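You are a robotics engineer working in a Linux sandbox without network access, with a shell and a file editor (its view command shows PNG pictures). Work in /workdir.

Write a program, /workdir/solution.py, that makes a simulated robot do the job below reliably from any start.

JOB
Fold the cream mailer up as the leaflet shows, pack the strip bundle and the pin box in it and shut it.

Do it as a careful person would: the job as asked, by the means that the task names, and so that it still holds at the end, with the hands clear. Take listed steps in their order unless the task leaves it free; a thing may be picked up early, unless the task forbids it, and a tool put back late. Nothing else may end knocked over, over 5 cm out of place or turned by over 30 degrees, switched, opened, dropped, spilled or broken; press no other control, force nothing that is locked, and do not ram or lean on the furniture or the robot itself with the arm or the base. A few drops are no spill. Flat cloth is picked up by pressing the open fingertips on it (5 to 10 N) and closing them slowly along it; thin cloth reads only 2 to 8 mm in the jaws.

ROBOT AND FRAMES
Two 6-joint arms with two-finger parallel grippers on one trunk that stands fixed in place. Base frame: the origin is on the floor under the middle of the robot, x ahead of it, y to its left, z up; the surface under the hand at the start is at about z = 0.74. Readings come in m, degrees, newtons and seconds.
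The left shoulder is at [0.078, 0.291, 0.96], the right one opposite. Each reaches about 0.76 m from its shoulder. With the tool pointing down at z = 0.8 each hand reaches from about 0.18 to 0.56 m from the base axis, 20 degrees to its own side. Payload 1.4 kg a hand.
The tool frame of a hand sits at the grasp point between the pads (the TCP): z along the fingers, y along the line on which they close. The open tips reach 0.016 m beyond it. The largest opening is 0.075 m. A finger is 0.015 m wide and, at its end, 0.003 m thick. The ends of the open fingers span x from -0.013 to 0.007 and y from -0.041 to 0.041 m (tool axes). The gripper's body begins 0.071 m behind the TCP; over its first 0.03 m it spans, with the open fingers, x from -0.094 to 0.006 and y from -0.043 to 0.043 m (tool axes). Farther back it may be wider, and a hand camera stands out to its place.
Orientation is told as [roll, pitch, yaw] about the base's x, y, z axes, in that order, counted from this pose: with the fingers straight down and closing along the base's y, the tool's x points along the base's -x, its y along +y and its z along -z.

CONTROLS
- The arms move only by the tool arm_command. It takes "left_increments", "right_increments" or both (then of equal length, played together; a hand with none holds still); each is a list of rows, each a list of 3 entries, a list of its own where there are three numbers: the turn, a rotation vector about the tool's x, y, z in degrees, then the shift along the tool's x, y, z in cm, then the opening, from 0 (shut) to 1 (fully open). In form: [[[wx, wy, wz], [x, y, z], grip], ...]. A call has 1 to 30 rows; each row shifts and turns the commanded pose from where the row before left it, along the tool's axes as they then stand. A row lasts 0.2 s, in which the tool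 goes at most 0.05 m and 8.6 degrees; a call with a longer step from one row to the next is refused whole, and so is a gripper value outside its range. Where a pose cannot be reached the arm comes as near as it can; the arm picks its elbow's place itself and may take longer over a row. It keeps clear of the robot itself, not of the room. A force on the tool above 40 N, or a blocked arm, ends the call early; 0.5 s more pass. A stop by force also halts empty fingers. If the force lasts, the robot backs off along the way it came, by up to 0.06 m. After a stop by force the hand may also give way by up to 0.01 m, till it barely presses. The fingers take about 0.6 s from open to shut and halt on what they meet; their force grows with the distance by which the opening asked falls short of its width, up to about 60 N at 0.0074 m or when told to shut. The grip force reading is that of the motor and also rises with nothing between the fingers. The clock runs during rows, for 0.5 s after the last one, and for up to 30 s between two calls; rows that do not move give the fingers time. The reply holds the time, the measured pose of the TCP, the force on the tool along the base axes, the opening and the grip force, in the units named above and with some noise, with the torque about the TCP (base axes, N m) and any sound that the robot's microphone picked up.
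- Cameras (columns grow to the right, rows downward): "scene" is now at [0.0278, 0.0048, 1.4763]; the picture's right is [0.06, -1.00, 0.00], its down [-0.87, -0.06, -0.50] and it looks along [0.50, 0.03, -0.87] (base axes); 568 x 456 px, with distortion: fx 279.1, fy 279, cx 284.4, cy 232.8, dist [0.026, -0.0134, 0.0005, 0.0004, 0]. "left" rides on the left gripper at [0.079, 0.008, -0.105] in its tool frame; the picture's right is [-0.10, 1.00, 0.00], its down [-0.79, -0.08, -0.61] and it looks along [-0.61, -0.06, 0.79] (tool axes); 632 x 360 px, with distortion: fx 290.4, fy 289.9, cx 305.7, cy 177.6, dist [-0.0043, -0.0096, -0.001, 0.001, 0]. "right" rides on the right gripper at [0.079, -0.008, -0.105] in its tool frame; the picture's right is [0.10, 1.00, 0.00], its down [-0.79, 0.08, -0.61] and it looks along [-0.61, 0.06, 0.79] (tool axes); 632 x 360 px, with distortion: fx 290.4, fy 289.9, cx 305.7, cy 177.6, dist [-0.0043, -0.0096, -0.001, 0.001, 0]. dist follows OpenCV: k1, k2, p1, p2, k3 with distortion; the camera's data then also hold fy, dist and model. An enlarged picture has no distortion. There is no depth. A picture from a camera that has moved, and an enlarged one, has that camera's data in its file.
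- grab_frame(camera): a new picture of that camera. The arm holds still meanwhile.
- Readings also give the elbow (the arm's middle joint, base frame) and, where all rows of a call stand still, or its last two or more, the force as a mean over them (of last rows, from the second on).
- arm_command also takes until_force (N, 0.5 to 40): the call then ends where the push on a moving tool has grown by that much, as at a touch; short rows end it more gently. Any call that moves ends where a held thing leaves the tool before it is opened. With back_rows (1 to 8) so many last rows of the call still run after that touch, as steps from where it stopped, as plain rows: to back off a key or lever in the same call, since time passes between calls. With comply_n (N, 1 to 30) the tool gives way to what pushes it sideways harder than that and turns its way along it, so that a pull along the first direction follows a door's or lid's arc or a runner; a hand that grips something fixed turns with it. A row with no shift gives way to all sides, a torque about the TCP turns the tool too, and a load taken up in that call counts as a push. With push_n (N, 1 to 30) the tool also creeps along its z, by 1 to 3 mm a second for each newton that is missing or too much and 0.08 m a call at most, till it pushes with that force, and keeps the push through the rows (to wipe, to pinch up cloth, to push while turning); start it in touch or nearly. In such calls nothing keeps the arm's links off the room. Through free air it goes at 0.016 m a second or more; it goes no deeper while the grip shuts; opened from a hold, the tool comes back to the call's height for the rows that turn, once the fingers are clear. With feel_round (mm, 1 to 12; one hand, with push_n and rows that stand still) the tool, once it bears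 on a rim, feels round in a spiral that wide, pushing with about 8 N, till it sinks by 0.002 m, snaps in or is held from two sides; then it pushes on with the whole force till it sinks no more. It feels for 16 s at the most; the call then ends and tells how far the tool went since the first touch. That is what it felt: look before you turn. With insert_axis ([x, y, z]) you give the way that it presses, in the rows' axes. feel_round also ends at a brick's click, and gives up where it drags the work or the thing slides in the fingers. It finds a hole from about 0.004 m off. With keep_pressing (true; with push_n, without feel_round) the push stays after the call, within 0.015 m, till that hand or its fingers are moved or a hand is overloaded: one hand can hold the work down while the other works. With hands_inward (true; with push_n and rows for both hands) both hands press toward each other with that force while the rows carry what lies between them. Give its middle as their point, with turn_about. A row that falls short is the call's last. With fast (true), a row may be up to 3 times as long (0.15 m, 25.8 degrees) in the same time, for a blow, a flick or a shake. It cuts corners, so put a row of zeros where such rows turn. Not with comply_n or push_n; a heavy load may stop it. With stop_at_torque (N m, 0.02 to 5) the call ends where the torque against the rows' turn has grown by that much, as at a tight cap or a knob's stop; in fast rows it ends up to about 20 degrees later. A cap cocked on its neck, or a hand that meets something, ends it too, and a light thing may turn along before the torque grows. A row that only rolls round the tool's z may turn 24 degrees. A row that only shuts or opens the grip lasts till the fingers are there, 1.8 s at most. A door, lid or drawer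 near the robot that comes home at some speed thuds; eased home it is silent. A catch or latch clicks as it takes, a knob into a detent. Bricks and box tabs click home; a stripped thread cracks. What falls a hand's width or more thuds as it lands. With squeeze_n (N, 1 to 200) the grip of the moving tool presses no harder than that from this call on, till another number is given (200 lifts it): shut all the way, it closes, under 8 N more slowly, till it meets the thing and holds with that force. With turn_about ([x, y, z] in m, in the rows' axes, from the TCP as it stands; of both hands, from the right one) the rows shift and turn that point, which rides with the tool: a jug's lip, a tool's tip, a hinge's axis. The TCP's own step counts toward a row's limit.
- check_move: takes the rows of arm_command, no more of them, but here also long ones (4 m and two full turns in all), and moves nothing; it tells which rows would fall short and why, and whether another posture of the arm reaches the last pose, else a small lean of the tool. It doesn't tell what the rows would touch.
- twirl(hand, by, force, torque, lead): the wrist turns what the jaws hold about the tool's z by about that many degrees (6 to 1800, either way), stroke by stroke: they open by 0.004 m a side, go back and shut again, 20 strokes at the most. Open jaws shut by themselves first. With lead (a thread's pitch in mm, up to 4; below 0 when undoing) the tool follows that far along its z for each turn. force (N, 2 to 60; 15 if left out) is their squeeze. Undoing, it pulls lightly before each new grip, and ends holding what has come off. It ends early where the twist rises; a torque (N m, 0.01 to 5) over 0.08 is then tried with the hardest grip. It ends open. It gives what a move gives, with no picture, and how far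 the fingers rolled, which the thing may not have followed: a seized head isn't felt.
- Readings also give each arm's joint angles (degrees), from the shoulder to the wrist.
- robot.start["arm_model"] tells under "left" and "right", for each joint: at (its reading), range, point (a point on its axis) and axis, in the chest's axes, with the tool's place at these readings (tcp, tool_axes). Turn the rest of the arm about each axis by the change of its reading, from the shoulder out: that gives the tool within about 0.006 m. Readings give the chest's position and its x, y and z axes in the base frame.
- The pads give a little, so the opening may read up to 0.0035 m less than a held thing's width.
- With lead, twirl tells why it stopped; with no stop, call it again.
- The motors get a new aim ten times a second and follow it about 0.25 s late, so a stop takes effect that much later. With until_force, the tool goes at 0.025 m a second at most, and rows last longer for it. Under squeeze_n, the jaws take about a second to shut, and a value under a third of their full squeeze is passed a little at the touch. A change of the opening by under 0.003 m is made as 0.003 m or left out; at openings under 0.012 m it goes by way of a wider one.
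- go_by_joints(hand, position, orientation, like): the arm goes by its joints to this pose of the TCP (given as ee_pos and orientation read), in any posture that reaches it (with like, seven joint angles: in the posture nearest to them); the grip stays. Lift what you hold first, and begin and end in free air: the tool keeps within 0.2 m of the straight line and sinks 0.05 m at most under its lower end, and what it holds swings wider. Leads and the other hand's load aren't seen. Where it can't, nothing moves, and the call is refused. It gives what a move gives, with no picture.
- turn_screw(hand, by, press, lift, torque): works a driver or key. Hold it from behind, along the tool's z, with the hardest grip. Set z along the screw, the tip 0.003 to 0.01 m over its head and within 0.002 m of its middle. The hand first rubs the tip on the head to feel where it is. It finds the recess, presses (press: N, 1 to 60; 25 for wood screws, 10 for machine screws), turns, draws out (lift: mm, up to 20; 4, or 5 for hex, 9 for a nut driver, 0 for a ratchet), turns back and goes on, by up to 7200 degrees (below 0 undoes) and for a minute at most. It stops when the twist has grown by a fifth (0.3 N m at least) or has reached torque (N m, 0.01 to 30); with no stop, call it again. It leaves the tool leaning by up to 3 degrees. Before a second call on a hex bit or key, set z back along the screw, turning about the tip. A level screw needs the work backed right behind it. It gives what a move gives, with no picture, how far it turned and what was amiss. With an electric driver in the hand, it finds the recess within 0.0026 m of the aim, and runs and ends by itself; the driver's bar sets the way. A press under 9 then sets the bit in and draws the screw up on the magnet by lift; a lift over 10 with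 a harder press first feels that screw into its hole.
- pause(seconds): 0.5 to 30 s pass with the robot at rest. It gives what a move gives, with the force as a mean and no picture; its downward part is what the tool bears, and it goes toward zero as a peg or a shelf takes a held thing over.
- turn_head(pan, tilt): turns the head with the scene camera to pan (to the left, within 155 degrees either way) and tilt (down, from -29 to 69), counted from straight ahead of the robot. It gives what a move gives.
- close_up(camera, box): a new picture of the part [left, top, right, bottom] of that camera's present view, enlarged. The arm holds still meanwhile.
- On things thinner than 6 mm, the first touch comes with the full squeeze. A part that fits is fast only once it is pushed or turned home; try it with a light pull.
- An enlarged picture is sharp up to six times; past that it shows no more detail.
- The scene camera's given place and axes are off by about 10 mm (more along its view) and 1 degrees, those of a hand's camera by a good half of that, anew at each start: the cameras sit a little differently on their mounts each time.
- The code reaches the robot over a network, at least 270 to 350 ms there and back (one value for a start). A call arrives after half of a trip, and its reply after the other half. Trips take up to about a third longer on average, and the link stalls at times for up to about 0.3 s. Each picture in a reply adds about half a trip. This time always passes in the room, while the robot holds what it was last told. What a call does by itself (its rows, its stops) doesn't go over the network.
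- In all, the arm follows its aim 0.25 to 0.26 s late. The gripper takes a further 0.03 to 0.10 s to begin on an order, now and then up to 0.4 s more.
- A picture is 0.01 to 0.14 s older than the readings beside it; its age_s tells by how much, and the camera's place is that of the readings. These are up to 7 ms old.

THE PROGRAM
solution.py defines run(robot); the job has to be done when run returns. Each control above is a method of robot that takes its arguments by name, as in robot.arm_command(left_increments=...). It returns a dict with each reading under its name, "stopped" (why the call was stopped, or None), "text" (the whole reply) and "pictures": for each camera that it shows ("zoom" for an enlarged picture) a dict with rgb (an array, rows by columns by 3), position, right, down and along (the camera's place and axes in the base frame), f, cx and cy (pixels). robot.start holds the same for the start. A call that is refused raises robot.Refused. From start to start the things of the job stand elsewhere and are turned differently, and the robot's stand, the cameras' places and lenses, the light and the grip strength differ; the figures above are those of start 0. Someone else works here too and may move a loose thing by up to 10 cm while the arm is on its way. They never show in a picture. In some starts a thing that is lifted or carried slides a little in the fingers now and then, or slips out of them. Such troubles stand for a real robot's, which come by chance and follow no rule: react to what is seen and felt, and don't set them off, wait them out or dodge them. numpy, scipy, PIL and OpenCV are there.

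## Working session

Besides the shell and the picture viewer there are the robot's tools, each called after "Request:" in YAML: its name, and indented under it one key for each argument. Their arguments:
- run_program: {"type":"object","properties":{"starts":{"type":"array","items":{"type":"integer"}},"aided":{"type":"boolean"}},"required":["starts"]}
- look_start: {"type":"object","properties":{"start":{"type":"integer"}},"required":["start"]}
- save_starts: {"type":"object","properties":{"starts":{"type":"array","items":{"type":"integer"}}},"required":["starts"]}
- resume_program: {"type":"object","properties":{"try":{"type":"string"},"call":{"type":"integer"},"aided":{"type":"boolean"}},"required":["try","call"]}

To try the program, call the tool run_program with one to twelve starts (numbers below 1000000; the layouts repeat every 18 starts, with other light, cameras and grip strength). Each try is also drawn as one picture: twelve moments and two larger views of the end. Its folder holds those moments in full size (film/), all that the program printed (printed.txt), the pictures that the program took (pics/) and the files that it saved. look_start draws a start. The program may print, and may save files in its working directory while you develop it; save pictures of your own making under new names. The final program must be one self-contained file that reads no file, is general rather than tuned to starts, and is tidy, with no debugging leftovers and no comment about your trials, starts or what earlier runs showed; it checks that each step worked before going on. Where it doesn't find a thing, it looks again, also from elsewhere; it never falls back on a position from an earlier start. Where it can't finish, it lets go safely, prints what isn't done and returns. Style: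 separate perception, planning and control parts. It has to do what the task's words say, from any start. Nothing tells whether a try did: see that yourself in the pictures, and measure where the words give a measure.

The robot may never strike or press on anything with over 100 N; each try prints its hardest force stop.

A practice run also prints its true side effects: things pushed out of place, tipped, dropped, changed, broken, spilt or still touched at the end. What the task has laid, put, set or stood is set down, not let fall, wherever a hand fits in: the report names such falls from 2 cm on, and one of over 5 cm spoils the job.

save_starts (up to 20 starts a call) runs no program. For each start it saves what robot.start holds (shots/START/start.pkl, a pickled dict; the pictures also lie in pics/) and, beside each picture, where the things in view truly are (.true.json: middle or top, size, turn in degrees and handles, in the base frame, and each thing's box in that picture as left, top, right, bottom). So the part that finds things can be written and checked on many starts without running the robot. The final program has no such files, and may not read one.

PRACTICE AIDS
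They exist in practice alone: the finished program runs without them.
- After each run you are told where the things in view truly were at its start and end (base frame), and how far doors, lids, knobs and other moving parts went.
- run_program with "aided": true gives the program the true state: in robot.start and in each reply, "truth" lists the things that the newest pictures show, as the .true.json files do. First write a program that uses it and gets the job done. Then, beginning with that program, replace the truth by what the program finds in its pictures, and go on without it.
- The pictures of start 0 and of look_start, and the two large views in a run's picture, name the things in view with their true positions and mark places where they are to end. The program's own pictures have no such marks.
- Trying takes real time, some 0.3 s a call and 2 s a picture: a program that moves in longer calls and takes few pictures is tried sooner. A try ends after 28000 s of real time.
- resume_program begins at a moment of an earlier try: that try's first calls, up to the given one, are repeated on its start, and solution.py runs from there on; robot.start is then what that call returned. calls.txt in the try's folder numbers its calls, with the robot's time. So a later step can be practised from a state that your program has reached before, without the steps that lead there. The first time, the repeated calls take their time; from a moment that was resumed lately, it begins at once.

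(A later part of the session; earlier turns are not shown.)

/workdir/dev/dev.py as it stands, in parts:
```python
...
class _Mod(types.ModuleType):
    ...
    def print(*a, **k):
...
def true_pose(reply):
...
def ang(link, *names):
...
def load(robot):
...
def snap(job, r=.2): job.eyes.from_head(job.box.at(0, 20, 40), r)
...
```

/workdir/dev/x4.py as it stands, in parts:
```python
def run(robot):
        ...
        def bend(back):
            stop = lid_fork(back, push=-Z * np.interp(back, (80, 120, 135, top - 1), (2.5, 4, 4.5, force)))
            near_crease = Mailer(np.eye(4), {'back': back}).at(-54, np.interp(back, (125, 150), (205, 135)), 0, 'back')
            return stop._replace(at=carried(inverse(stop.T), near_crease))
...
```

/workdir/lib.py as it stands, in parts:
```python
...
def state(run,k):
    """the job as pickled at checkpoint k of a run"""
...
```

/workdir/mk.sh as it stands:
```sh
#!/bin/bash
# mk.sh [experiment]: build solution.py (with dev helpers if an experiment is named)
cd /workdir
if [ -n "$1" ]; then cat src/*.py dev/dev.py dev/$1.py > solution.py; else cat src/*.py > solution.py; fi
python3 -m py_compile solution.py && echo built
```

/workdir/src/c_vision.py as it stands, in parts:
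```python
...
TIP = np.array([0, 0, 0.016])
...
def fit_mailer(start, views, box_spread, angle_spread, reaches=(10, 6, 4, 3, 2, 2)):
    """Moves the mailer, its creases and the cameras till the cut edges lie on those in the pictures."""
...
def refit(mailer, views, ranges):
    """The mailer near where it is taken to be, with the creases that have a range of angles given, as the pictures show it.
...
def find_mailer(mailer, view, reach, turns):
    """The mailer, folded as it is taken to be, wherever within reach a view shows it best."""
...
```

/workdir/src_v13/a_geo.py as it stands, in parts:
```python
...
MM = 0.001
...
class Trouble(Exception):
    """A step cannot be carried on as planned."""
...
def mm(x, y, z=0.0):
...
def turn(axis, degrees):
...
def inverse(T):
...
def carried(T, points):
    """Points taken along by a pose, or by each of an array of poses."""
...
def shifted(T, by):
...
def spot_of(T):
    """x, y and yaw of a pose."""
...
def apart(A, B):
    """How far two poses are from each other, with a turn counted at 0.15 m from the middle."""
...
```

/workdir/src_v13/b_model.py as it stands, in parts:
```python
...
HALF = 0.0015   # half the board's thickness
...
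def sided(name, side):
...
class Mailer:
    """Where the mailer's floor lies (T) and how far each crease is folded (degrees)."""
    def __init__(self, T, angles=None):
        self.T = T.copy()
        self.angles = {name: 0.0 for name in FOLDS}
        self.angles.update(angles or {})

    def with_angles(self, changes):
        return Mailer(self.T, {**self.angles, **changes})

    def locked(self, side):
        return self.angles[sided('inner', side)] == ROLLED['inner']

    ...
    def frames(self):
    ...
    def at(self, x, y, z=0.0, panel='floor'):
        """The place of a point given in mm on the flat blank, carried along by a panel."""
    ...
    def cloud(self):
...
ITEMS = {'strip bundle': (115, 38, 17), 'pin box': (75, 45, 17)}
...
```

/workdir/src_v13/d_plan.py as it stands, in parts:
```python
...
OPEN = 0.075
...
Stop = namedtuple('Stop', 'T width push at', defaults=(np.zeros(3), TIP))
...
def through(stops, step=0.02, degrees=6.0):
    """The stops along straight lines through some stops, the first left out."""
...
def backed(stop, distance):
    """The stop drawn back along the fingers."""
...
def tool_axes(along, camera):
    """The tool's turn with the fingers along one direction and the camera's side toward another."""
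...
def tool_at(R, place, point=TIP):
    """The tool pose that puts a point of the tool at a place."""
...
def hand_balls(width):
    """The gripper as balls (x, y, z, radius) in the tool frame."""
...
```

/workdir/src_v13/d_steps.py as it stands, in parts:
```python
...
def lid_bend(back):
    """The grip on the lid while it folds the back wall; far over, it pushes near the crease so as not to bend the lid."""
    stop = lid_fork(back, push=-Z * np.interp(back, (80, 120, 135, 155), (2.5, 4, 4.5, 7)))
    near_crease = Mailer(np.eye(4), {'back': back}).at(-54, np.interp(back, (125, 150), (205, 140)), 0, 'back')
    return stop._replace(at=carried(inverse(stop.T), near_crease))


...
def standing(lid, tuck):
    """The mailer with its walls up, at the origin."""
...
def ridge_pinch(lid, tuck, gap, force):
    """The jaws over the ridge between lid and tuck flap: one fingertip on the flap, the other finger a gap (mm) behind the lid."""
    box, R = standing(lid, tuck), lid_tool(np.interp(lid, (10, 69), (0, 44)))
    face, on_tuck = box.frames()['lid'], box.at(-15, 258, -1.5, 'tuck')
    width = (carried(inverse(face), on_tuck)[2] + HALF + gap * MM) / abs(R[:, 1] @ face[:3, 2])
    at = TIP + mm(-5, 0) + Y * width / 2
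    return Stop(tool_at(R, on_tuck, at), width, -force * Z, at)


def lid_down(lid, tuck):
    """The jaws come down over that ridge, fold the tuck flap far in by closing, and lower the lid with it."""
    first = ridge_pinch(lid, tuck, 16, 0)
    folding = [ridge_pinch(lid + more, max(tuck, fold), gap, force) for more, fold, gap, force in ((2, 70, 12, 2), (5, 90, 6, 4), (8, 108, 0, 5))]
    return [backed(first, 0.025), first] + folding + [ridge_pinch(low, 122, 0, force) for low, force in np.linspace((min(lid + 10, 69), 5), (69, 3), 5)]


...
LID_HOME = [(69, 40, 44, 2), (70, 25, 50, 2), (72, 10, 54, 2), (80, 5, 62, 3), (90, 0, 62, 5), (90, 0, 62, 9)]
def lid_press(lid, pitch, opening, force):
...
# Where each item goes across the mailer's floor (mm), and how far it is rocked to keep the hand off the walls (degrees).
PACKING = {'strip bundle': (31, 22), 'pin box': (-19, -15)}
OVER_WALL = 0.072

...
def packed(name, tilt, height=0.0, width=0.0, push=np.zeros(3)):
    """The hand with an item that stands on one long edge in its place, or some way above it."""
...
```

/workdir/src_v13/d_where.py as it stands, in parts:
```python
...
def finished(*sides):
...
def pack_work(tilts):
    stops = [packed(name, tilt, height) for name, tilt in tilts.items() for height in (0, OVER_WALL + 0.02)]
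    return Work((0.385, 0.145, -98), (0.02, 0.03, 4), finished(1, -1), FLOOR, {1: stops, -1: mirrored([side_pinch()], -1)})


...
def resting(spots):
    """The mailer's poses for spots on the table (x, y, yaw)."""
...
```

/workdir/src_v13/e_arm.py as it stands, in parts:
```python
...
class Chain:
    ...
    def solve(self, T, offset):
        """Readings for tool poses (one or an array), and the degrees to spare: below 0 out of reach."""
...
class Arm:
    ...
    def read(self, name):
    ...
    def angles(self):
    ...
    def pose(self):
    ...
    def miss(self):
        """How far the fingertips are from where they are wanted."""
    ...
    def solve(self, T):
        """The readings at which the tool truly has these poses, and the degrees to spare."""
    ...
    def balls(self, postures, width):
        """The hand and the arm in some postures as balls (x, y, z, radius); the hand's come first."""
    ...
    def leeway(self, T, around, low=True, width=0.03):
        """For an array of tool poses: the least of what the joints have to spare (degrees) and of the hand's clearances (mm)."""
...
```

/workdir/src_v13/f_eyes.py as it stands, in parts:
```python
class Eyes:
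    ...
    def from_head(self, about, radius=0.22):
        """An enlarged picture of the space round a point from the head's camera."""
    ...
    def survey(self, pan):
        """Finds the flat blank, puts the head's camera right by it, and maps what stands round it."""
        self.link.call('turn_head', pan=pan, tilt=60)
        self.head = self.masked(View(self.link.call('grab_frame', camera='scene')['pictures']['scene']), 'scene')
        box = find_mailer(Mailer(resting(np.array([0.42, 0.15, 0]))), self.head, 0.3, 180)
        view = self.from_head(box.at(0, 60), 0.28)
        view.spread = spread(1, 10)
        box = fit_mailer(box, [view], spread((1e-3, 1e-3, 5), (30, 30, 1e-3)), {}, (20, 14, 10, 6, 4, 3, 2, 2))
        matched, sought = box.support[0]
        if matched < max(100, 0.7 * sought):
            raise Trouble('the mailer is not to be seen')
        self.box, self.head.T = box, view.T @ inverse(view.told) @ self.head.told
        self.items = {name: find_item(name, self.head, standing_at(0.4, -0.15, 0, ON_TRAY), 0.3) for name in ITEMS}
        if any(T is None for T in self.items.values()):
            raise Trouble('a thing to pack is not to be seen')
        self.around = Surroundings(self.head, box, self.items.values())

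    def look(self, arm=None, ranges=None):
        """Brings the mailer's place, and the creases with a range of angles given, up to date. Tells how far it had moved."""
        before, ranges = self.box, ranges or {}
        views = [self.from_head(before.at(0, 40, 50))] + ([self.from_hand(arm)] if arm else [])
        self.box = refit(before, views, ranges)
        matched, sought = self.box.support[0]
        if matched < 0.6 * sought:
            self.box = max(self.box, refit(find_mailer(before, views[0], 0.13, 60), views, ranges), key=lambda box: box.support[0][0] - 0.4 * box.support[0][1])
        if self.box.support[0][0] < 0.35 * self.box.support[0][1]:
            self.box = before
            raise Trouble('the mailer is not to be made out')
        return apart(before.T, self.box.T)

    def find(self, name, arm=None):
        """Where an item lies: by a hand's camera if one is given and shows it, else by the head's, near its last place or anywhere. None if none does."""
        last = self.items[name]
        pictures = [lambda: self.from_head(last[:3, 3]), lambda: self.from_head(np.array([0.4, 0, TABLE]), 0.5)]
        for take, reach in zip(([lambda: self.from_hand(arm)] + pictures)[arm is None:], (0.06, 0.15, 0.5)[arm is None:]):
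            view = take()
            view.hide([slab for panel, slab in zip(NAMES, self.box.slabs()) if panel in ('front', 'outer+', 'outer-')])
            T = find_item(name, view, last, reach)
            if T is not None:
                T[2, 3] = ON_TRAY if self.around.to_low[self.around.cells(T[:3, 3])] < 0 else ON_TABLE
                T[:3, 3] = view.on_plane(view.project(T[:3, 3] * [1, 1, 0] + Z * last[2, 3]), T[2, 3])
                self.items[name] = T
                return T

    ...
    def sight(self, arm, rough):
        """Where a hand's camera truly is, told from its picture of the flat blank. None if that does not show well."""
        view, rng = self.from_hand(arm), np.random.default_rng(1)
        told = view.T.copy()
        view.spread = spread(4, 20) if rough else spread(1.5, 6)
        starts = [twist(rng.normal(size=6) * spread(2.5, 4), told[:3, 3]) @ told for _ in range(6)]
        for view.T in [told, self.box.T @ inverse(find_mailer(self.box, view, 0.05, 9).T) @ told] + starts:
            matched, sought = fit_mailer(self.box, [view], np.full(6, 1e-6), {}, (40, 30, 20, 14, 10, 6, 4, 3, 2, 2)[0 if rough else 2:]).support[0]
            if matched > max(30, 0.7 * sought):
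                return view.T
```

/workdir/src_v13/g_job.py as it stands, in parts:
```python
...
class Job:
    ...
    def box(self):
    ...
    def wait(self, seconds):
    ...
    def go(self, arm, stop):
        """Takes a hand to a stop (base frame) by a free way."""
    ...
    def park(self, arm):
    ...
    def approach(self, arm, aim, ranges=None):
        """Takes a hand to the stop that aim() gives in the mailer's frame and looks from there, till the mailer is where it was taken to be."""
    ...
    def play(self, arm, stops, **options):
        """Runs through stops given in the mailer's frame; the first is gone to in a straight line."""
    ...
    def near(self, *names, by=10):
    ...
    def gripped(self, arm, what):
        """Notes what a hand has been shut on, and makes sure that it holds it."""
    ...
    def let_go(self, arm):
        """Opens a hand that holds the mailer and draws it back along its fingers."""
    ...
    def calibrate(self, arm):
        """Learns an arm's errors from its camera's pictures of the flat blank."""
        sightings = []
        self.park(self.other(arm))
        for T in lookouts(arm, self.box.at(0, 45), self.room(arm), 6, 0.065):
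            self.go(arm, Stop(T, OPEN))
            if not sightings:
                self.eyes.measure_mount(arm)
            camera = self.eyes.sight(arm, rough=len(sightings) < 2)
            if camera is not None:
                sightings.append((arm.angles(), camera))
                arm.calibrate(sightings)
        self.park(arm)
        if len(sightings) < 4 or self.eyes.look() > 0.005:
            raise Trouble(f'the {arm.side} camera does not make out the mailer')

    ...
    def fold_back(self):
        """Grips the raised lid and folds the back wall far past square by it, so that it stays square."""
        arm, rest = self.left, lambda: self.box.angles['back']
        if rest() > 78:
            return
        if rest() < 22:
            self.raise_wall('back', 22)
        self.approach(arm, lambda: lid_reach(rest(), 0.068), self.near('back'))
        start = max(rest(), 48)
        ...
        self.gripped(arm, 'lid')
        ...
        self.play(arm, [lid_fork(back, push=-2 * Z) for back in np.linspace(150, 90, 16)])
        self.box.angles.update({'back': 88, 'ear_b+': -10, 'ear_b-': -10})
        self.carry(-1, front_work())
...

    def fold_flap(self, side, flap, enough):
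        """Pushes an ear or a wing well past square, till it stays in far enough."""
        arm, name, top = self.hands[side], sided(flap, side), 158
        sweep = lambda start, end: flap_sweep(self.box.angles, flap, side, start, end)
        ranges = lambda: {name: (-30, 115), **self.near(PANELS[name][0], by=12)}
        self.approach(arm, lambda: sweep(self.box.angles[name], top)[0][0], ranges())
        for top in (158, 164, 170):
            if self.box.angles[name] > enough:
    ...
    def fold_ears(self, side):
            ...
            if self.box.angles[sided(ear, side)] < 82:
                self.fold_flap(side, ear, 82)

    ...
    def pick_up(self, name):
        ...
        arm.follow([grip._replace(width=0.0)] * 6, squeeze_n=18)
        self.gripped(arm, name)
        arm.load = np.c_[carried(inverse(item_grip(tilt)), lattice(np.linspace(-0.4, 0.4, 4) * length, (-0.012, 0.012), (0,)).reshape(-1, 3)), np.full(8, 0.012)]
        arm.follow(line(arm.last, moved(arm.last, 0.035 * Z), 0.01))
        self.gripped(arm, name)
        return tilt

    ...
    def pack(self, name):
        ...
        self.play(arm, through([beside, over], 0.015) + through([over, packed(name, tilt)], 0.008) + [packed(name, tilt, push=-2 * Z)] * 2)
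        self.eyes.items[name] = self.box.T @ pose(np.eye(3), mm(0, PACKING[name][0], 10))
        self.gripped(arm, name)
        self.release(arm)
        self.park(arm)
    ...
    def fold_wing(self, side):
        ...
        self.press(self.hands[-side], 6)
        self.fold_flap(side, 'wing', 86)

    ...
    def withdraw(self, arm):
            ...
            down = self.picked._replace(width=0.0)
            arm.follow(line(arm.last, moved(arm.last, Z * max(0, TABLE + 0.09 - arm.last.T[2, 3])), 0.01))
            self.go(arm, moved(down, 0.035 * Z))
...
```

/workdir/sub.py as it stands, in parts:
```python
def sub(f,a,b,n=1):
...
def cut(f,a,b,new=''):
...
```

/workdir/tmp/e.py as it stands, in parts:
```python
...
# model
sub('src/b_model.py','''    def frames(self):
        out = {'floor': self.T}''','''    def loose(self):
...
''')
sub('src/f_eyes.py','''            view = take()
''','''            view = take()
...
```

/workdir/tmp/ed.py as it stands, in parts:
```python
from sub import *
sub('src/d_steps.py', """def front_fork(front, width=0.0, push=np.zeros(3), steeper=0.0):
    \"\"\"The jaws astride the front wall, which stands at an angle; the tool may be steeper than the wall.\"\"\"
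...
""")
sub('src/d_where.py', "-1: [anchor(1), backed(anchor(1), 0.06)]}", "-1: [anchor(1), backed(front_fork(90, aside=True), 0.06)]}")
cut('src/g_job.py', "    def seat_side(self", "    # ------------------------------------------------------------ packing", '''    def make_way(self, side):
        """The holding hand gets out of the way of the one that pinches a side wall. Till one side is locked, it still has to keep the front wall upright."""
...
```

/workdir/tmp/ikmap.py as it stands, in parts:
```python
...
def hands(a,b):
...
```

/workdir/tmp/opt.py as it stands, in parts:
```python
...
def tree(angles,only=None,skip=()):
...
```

```bash
cd /workdir && python3 - <<'E'
from sub import *
sub('src/d_steps.py',"(2.5, 4, 4.5, 7)","(2.5, 4, 4.5, 12)")
sub('src/d_steps.py',"(205, 140)","(205, 135)")
sub('src/g_job.py',"'ear_b+': -10, 'ear_b-': -10","'ear_b+': -18, 'ear_b-': -18")
sub('src/d_steps.py',"PACKING = {'strip bundle': (31, 22), 'pin box': (-19, -15)}\nOVER_WALL = 0.072","PACKING = {'strip bundle': (35, 22), 'pin box': (-14, -3)}\nOVER_WALL = 0.088")
sub('src/d_where.py',"(0, OVER_WALL + 0.02)","(0, OVER_WALL + 0.005)")
cut('src/f_eyes.py',"        self.box = refit(before, views, ranges)","    def find(",'''        best, merit = refit(before, views, ranges), lambda box: box.support[0][0] - 0.4 * box.support[0][1]
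        if best.borne_out() < 0.6:
            best = max(best, refit(find_mailer(before, views[0], 0.13, 60), views, ranges), key=merit)
        if best.borne_out() < 0.45:
            found = find_mailer(before, self.from_head(before.at(0, 40), 0.5), 0.3, 90)
            best = max(best, refit(found, [self.from_head(found.at(0, 40, 50))], ranges), key=merit)
        if best.borne_out() < 0.35:
            raise Trouble('the mailer is not to be made out')
        self.box = best
        return apart(before.T, best.T)

''')
sub('src/b_model.py',"        self.angles.update(angles or {})\n","        self.angles.update(angles or {})\n        self.support = []    # for each picture that it was fitted to: the edges found, and those sought\n")
sub('src/b_model.py',"    def locked(self, side):",'''    def borne_out(self):
        """The share of its edges that the first picture showed."""
        found, sought = self.support[0]
        return found / max(sought, 40)

    def locked(self, side):''')
sub('src/f_eyes.py',"""        matched, sought = box.support[0]
        if matched < max(100, 0.7 * sought):""","""        if box.borne_out() < 0.7 or box.support[0][0] < 100:""")
sub('src/f_eyes.py',"""            matched, sought = fit_mailer(self.box, [view], np.full(6, 1e-6), {}, (40, 30, 20, 14, 10, 6, 4, 3, 2, 2)[0 if rough else 2:]).support[0]
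            if matched > max(30, 0.7 * sought):""","""            if fit_mailer(self.box, [view], np.full(6, 1e-6), {}, (40, 30, 20, 14, 10, 6, 4, 3, 2, 2)[0 if rough else 2:]).borne_out() > 0.7:""")
E
cat > tmp/ro.py <<'E'
from lib import *
job=state('082_start22',14); S=job.eyes.around
for run in ('082_start22','082_start26','082_start28','082_start33','082_start36'):
  job=state(run,14); S=job.eyes.around
  print(run,spot_of(job.box.T))
  for side in (1,-1):
    arm=job.hands[side]
    for x,slant in (((50,-55),(60,-75),(62,-90)) if side>0 else ((-45,20),(-50,55),(-60,75),(-62,90))):
        out=[]
        for lid,tuck in ((54,51),(45,51),(30,51),(15,51),(0,51),(-13,60)):
            T=job.box.T@standing(lid,tuck).frames()['tuck']@tool_at(turn(Z,slant)@tool_axes(-Y,X),mm(x,255))
            out.append(arm.leeway(np.array([T,shifted(T,-.045*T[:3,2])]),S).min())
        print('  ',side,x,slant,np.round(out))
E
python3 tmp/ro.py | head -24
```

```text
082_start22 [  0.39   0.19 -95.62]
   1 50 -55 [-40. -33.  11.  38.  55.  61.]
   1 60 -75 [-27. -19.   0.  20.  37.  42.]
   1 62 -90 [-18. -13.  -3.   7.  16.  19.]
   -1 -45 20 [-98. -84.  -7.  15.  37.  41.]
   -1 -50 55 [-99. -60.   6.  14.  21.  23.]
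   -1 -60 75 [-34. -33. -30. -27. -28. -32.]
   -1 -62 90 [-39. -43. -50. -60. -72. -72.]
082_start26 [  0.4    0.19 -97.3 ]
   1 50 -55 [-44. -33.  12.  38.  55.  62.]
   1 60 -75 [-27. -18.   0.  19.  35.  40.]
   1 62 -90 [-18. -13.  -3.   6.  14.  18.]
   -1 -45 20 [-99. -81.  -4.  16.  38.  40.]
   -1 -50 55 [-74. -88.   6.  14.  21.  23.]
   -1 -60 75 [-35. -34. -32. -30. -32. -38.]
   -1 -62 90 [-41. -44. -52. -66. -71. -71.]
082_start28 [  0.39   0.19 -94.2 ]
   1 50 -55 [-53. -25.  10.  37.  53.  60.]
   1 60 -75 [-32. -22.  -3.  17.  34.  39.]
   1 62 -90 [-23. -18.  -7.   3.  11.  14.]
   -1 -45 20 [-94. -79.  -3.  15.  36.  35.]
   -1 -50 55 [-88. -39.   6.  14.  22.  24.]
   -1 -60 75 [-35. -33. -30. -27. -28. -32.]
   -1 -62 90 [-41. -44. -52. -63. -73. -72.]
```

```bash
cd /workdir && python3 - <<'E'
from sub import *
sub('src/d_steps.py',"box.at(-15, 258, -1.5, 'tuck')","box.at(-15, 261, -1.5, 'tuck')")
sub('src/d_steps.py',"[ridge_pinch(low, 122, 0, force) for low, force in np.linspace((min(lid + 10, 69), 5), (69, 3), 5)]","[ridge_pinch(low, fold, 0, force) for low, fold, force in np.linspace((min(lid + 10, 69), 124, 5), (69, 132, 2.5), 5)]")
E
cat > dev/x1.py <<'E'
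def run(robot):
    job = load(robot); self = job; arm = job.left; fold = lambda name: self.box.angles[name]
    self.let_go(arm); self.park(self.right)
    self.approach(arm, lambda: lid_down(fold('lid'), fold('tuck'))[0], self.near('lid', 'tuck'))
    stops = through(lid_down(fold('lid'), fold('tuck')), 0.005, 3)
    def part(stops, n):
      for i in range(0, len(stops), n):
        self.play(arm, stops[i:i + n]); snap(job, .16)
        B = job.eyes.G @ true_pose(job.link.truth)
        print(job.link.n, (carried(inverse(B) @ arm.pose(), TIP) * 1000).round(), (carried(stops[min(i + n - 1, len(stops) - 1)].T, TIP) * 1000).round(), 'w', arm.read('width'), (B[:3, :3].T @ arm.read('wrist_force')).round(), ang(job.link, 'lid', 'tuck', 'wing+', 'wing-', 'back'))
    part(stops, 11)
    pressing = [lid_press(*row) for row in LID_HOME]
    part(pressing[:1] * 2 + through(pressing, 0.005, 3) + pressing[-1:] * 3, 10)
    self.wait(8)
    part(through([lid_press(90, 0, 62, 0), backed(lid_press(90, 0, 62, 0), 0.07)]), 30)
    self.wait(30); snap(job); print(ang(job.link))
E
./mk.sh x1
```

```text
built
```

Request:
resume_program:
  try: "082_start22"
  call: 312
  aided: true

```text
start 22: the program ran to its end; ended at 834 s after 25 calls; force stops 0; side effects: none; picture: runs/085_start22/film.png
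truly, at the start (base frame, m): cream mailer middle [0.327, 0.281, 0.741], turned -105.0 degrees; strip bundle middle [0.379, -0.071, 0.756], turned -15.0 degrees; cream mailer inside top [0.331, 0.28, 0.743], turned -105.0 degrees; pin box middle [0.356, -0.158, 0.756], turned -22.0 degrees; cream mailer front wall middle [0.245, 0.304, 0.741], turned to 0.0 degrees (shut 90.0, open 0.0); cream mailer right front ear middle [0.215, 0.193, 0.741], turned to -0.0 degrees (shut 90.0, open 0.0); cream mailer left front ear middle [0.276, 0.414, 0.741], turned to -0.0 degrees (shut 90.0, open 0.0); cream mailer right outer wall middle [0.295, 0.163, 0.741], turned to -0.0 degrees (shut 90.0, open 0.0); cream mailer left outer wall middle [0.36, 0.4, 0.741], turned to -0.0 degrees (shut 90.0, open 0.0); cream mailer back wall middle [0.411, 0.258, 0.741], turned to -0.0 degrees (shut 90.0, open 0.0); cream mailer right wall top middle [0.286, 0.131, 0.741], turned to 0.0 degrees (shut 90.0, open 0.0); cream mailer left wall top middle [0.369, 0.431, 0.741], turned to 0.0 degrees (shut 90.0, open 0.0); cream mailer right back ear middle [0.378, 0.148, 0.741], turned to 0.0 degrees (shut 90.0, open 0.0); cream mailer left back ear middle [0.44, 0.369, 0.741], turned to 0.0 degrees (shut 90.0, open 0.0); cream mailer right inner wall middle [0.277, 0.1, 0.741], turned to 0.0 degrees (shut 90.0, open 0.0); cream mailer left inner wall middle [0.378, 0.463, 0.741], turned to 0.0 degrees (shut 90.0, open 0.0)
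truly, at the end (base frame, m): cream mailer middle [0.404, 0.191, 0.741], turned -94.0 degrees; pin box middle [0.39, 0.206, 0.751], turned 85.0 degrees; cream mailer lid middle [0.404, 0.191, 0.798], turned to 91.2 degrees (shut 90.0, open 0.0); cream mailer left wall top middle [0.411, 0.281, 0.801], turned to 78.1 degrees (shut 90.0, open 0.0); cream mailer front wall middle [0.347, 0.195, 0.771], turned to 89.2 degrees (shut 90.0, open 0.0); cream mailer tuck flap middle [0.35, 0.195, 0.77], turned to 88.4 degrees (shut 90.0, open 0.0); cream mailer left lid wing middle [0.41, 0.27, 0.777], turned to 98.1 degrees (shut 90.0, open 0.0); cream mailer left inner wall middle [0.41, 0.277, 0.773], turned to 101.0 degrees (shut 90.0, open 0.0); cream mailer left outer wall middle [0.411, 0.284, 0.771], turned to 89.6 degrees (shut 90.0, open 0.0); cream mailer back wall middle [0.46, 0.187, 0.771], turned to 91.2 degrees (shut 90.0, open 0.0); cream mailer right wall top middle [0.397, 0.101, 0.801], turned to 77.1 degrees (shut 90.0, open 0.0); cream mailer right lid wing middle [0.398, 0.11, 0.776], turned to 91.7 degrees (shut 90.0, open 0.0); cream mailer right front ear middle [0.365, 0.104, 0.77], turned to 89.5 degrees (shut 90.0, open 0.0); cream mailer right inner wall middle [0.398, 0.105, 0.773], turned to 102.0 degrees (shut 90.0, open 0.0); cream mailer right outer wall middle [0.397, 0.098, 0.771], turned to 89.7 degrees (shut 90.0, open 0.0); mailer leaflet middle [0.722, 0.19, 0.873], turned -88.0 degrees
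truly, parts that move: cream mailer front wall turns from 90 (shut) to 0 (open) degrees: 0 at the start, 0 to 89.6 on the way, 89.2 at the end; cream mailer right front ear turns from 90 (shut) to 0 (open) degrees: -0 at the start, -0 to 89.5 on the way, 89.5 at the end; cream mailer left front ear turns from 90 (shut) to 0 (open) degrees: -0 at the start, -0 to 89.5 on the way, 89.5 at the end; cream mailer right outer wall turns from 90 (shut) to 0 (open) degrees: -0 at the start, -0 to 89.7 on the way, 89.7 at the end; cream mailer left outer wall turns from 90 (shut) to 0 (open) degrees: -0 at the start, -0 to 89.7 on the way, 89.6 at the end; cream mailer back wall turns from 90 (shut) to 0 (open) degrees: -0 at the start, -0 to 91.3 on the way, 91.2 at the end; cream mailer right wall top turns from 90 (shut) to 0 (open) degrees: 0 at the start, 0 to 77.2 on the way, 77.1 at the end; cream mailer left wall top turns from 90 (shut) to 0 (open) degrees: 0 at the start, 0 to 78.1 on the way, 78.1 at the end
```

```bash
cd /workdir; cut -c1-200 runs/085_start22/log.txt
```

```text
resumed from /workdir/states/754.4_0.4389_0.2305_0.9372_0.4118_0.0207_0.8755.pkl 0.0004
  5  look l 355/415 110/128 moved 7 err [ 0.5  1.2 -0.4] lid=3(-1) tuck=46(48) | 
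7 [-10.  37. 168.] [-10.  38. 175.] w 0.0462 [0. 3. 1.] back=90 lid=6 tuck=88 wing+=92 wing-=98 | [0.404, 0.186, 0.741] -96.0 t0
   # 8 stopped in row 11 (left hand): the held thing left the tool; the commanded pose is now the measured one
10 [-10.  -1. 131.] [-10.  13. 136.] w 0.0312 [-0.  0.  7.] back=91 lid=30 tuck=116 wing+=92 wing-=98 | [0.407, 0.185, 0.741] -96.0 t0
12 [-10. -34.  90.] [-10. -16. 100.] w 0.0306 [1. 1. 3.] back=91 lid=63 tuck=111 wing+=92 wing-=98 | [0.416, 0.183, 0.741] -97.0 t0
14 [-11. -43.  71.] [-10. -22.  80.] w 0.0297 [-1. -4. 11.] back=91 lid=76 tuck=105 wing+=92 wing-=98 | [0.421, 0.183, 0.741] -97.0 t0
16 [-10. -39.  75.] [-10. -41.  83.] w 0.0531 [-1. -3.  2.] back=91 lid=72 tuck=101 wing+=92 wing-=98 | [0.404, 0.191, 0.741] -94.0 t0
18 [-12. -47.  58.] [-10. -53.  66.] w 0.0624 [ 0. -2.  9.] back=91 lid=91 tuck=88 wing+=92 wing-=98 | [0.404, 0.191, 0.741] -94.0 t0
20 [-12. -47.  58.] [-10. -53.  66.] w 0.0624 [ 1. -2.  9.] back=91 lid=91 tuck=88 wing+=92 wing-=98 | [0.404, 0.191, 0.741] -94.0 t0
23 [-32. -50. 124.] [-34. -53. 131.] w 0.0624 [-0.  2. -2.] back=91 lid=91 tuck=88 wing+=92 wing-=98 | [0.404, 0.191, 0.741] -94.0 t0
front=89 back=91 lid=91 tuck=88 top+=77 wing+=92 ear_f-=90 ear_b-=90 outer-=90 top-=78 inner-=101 wing-=98 | [0.404, 0.191, 0.741] -94.0 t0
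```

```bash
cd /workdir && python3 - <<'E'
from sub import *
sub('src/d_steps.py',"box.at(-15, 261, -1.5, 'tuck')","box.at(-15, 259.5, -1.5, 'tuck')")
sub('src/d_steps.py',"(min(lid + 10, 69), 124, 5), (69, 132, 2.5)","(min(lid + 10, 69), 124, 5), (69, 128, 3)")
sub('src/g_job.py','''    def fold_flap(self, side, flap, enough):
        """Pushes an ear or a wing well past square, till it stays in far enough."""
        arm, name, top = self.hands[side], sided(flap, side), 158''','''    def fold_flap(self, side, flap, enough, first):
        """Pushes an ear or a wing well past square, from a first angle on and farther each time, till it stays in far enough."""
        arm, name = self.hands[side], sided(flap, side)''')
sub('src/g_job.py',"sweep(self.box.angles[name], top)[0][0], ranges())\n        for top in (158, 164, 170):","sweep(self.box.angles[name], first)[0][0], ranges())\n        for top in range(first, 171, 6):")
sub('src/g_job.py',"self.fold_flap(side, ear, 82)","self.fold_flap(side, ear, 82, 158)")
sub('src/g_job.py',"self.fold_flap(side, 'wing', 86)","self.fold_flap(side, 'wing', 87.5, 151)")
sub('src/g_job.py',"""0.065):
            self.go(arm, Stop(T, OPEN))""","""0.065):
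            if arm.solve(T)[1] < 0:
                continue
            self.go(arm, Stop(T, OPEN))""")
sub('src/g_job.py',"""        self.eyes.items[name] = self.box.T @ pose(np.eye(3), mm(0, PACKING[name][0], 10))
        self.gripped(arm, name)
""","""        self.gripped(arm, name)
        if arm.miss() > 0.02:
            raise Trouble(f'the {name} does not go in')
        self.eyes.items[name] = self.box.T @ pose(np.eye(3), mm(0, PACKING[name][0], 10))
""")
sub('src/g_job.py',"TABLE + 0.09 - arm.last","TABLE + 0.1 - arm.last")
E
cat > tmp/pk3.py <<'E'
from lib import *
job=state('082_start36',10); arm=job.right; box=Mailer(resting(np.array([.385,.145,-98])),finished(1,-1)); tree=cKDTree(box.cloud()); nh=len(hand_balls(.05))
for name in ITEMS:
  for tilt in (0,34):
    out=[]
    for h in (0,0.03,0.06,0.088):
        q,sp=arm.solve(box.T@packed(name,tilt,h).T); b=arm.balls(q,ITEMS[name][1]*MM+.003)[0]; g=(tree.query(b[:,:3])[0]-b[:,3]-HALF)/MM
        out.append(f'f {g[:32].min():3.0f} b {g[32:nh].min():3.0f} l {g[nh:].min():3.0f} sp {sp:3.0f}')
    print(name,tilt,' | '.join(out))
E
python3 tmp/pk3.py; cat tmp/real.py; (OMP_NUM_THREADS=1 python3 tmp/dry.py 'range(0,9)' '[0]' > tmp/d1.txt & OMP_NUM_THREADS=1 python3 tmp/dry.py 'range(9,18)' '[0]' > tmp/d2.txt; wait); cat tmp/d1.txt tmp/d2.txt | cut -c1-170
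```

```text
strip bundle 0 f  -1 b   6 l  58 sp -56 | f  14 b  32 l  60 sp -58 | f  27 b  38 l  64 sp -63 | f  29 b  41 l  72 sp -68
strip bundle 34 f   2 b   9 l  38 sp  63 | f   3 b  10 l  39 sp  66 | f   4 b  12 l  49 sp  69 | f   5 b  12 l  65 sp  66
pin box 0 f   0 b  17 l  39 sp -84 | f   7 b  42 l  41 sp -87 | f   4 b  55 l  44 sp -92 | f  13 b  58 l  52 sp -97
pin box 34 f   1 b  14 l   3 sp  49 | f  11 b  15 l   5 sp  46 | f  16 b  16 l  20 sp  41 | f  17 b  17 l  42 sp  35
"""collect real calibrations and maps: tmp/real.pkl = {start: (hands, around, T, items)}"""
from lib import *
import re,os
out=pickle.load(open('tmp/real.pkl','rb')) if os.path.exists('tmp/real.pkl') else {}
for d in sorted(glob.glob('runs/*')):
    if int(d[5:8])<73 or not os.path.exists(d+'/log.txt'): continue
    ck=dict(re.findall(r'== checkpoint (\d+): call \d+ (\S+)',open(d+'/log.txt').read()))
    if '0' in ck and '3' in ck:
        a,b=[pickle.load(open('states/'+ck[k],'rb')) for k in '03']
        for h in b.hands.values(): h.link=None
        out[int(d.split('start')[1])]=(b.hands,upgrade(a.eyes.around),a.box.T,a.eyes.items)
pickle.dump(out,open('tmp/real.pkl','wb'))
for k,(h,S,T,_) in sorted(out.items()): print(k,'front %.3f'%S.front,spot_of(T),[(untwist(a.stand,np.eye(4),a.base+Z)/spread(1,1))[3:].round().tolist() for a in h.values()],h[-1].offset.round(1))
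0 0 ok calls 162 t 683 | gap -4 fold_flap/play/[0.54 0.4  0.82 0.02]32 | spare 3 lay_blank
1 0 ok calls 161 t 680 | gap 8 fold_back/play/stand | spare 7 fold_back
2 0 ok calls 166 t 693 | gap 6 approach/go/stand | spare 9 shut_lid
3 0 ok calls 152 t 632 | gap 20 fold_flap/play/[0.55 0.46 0.88 0.04]52 | spare 7 fold_tuck
4 0 ok calls 165 t 700 | gap -10 lay_blank/[ 0.34 -0.02  0.77  0.01]22 | spare 3 fold_ears/fold_flap
5 0 ok calls 152 t 629 | gap -28 fold_back/play/[0.36 0.05 0.76 0.02]42 | spare -4 roll_side/shovel
6 0 ok calls 168 t 711 | gap -11 fold_flap/play/[0.59 0.39 0.82 0.02]30 | spare 7 shut_lid
7 0 ok calls 157 t 657 | gap 1 lay_blank/stand | spare 7 fold_tuck
8 0 ok calls 159 t 672 | gap -30 fold_back/play/[0.32 0.03 0.76 0.02]42 | spare 3 fold_ears/fold_flap
9 0 ok calls 152 t 632 | gap 7 approach/go/stand | spare 8 shut_lid
10 0 ok calls 156 t 645 | gap 3 fold_back/play/stand | spare 7 shut_lid
11 0 ok calls 151 t 625 | gap 13 stand_back/go/[ 0.44 -0.06  0.8   0.02]49 | spare 6 shut_lid
12 0 ok calls 162 t 663 | gap -16 fold_back/play/[0.35 0.   0.77 0.02]38 | spare 6 roll_side/shovel
13 0 ok calls 156 t 642 | gap -13 fold_flap/play/[0.52 0.41 0.88 0.04]52 | spare 10 shut_lid
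14 0 ok calls 162 t 671 | gap -9 fold_flap/play/[0.55 0.46 0.88 0.04]52 | spare 4 roll_side/shovel
15 0 ok calls 172 t 734 | gap -11 lay_blank/[ 0.3  -0.07  0.77  0.01]22 | spare 7 shut_lid
16 0 ok calls 155 t 640 | gap -5 fold_back/play/[0.34 0.03 0.78 0.02]34 | spare 2 roll_side/shovel
17 0 ok calls 158 t 651 | gap -48 fold_back/play/[0.32 0.02 0.76 0.02]42 | spare -5 roll_side/shovel
```

```bash
cd /workdir && ./mk.sh s1
```

```text
built
```

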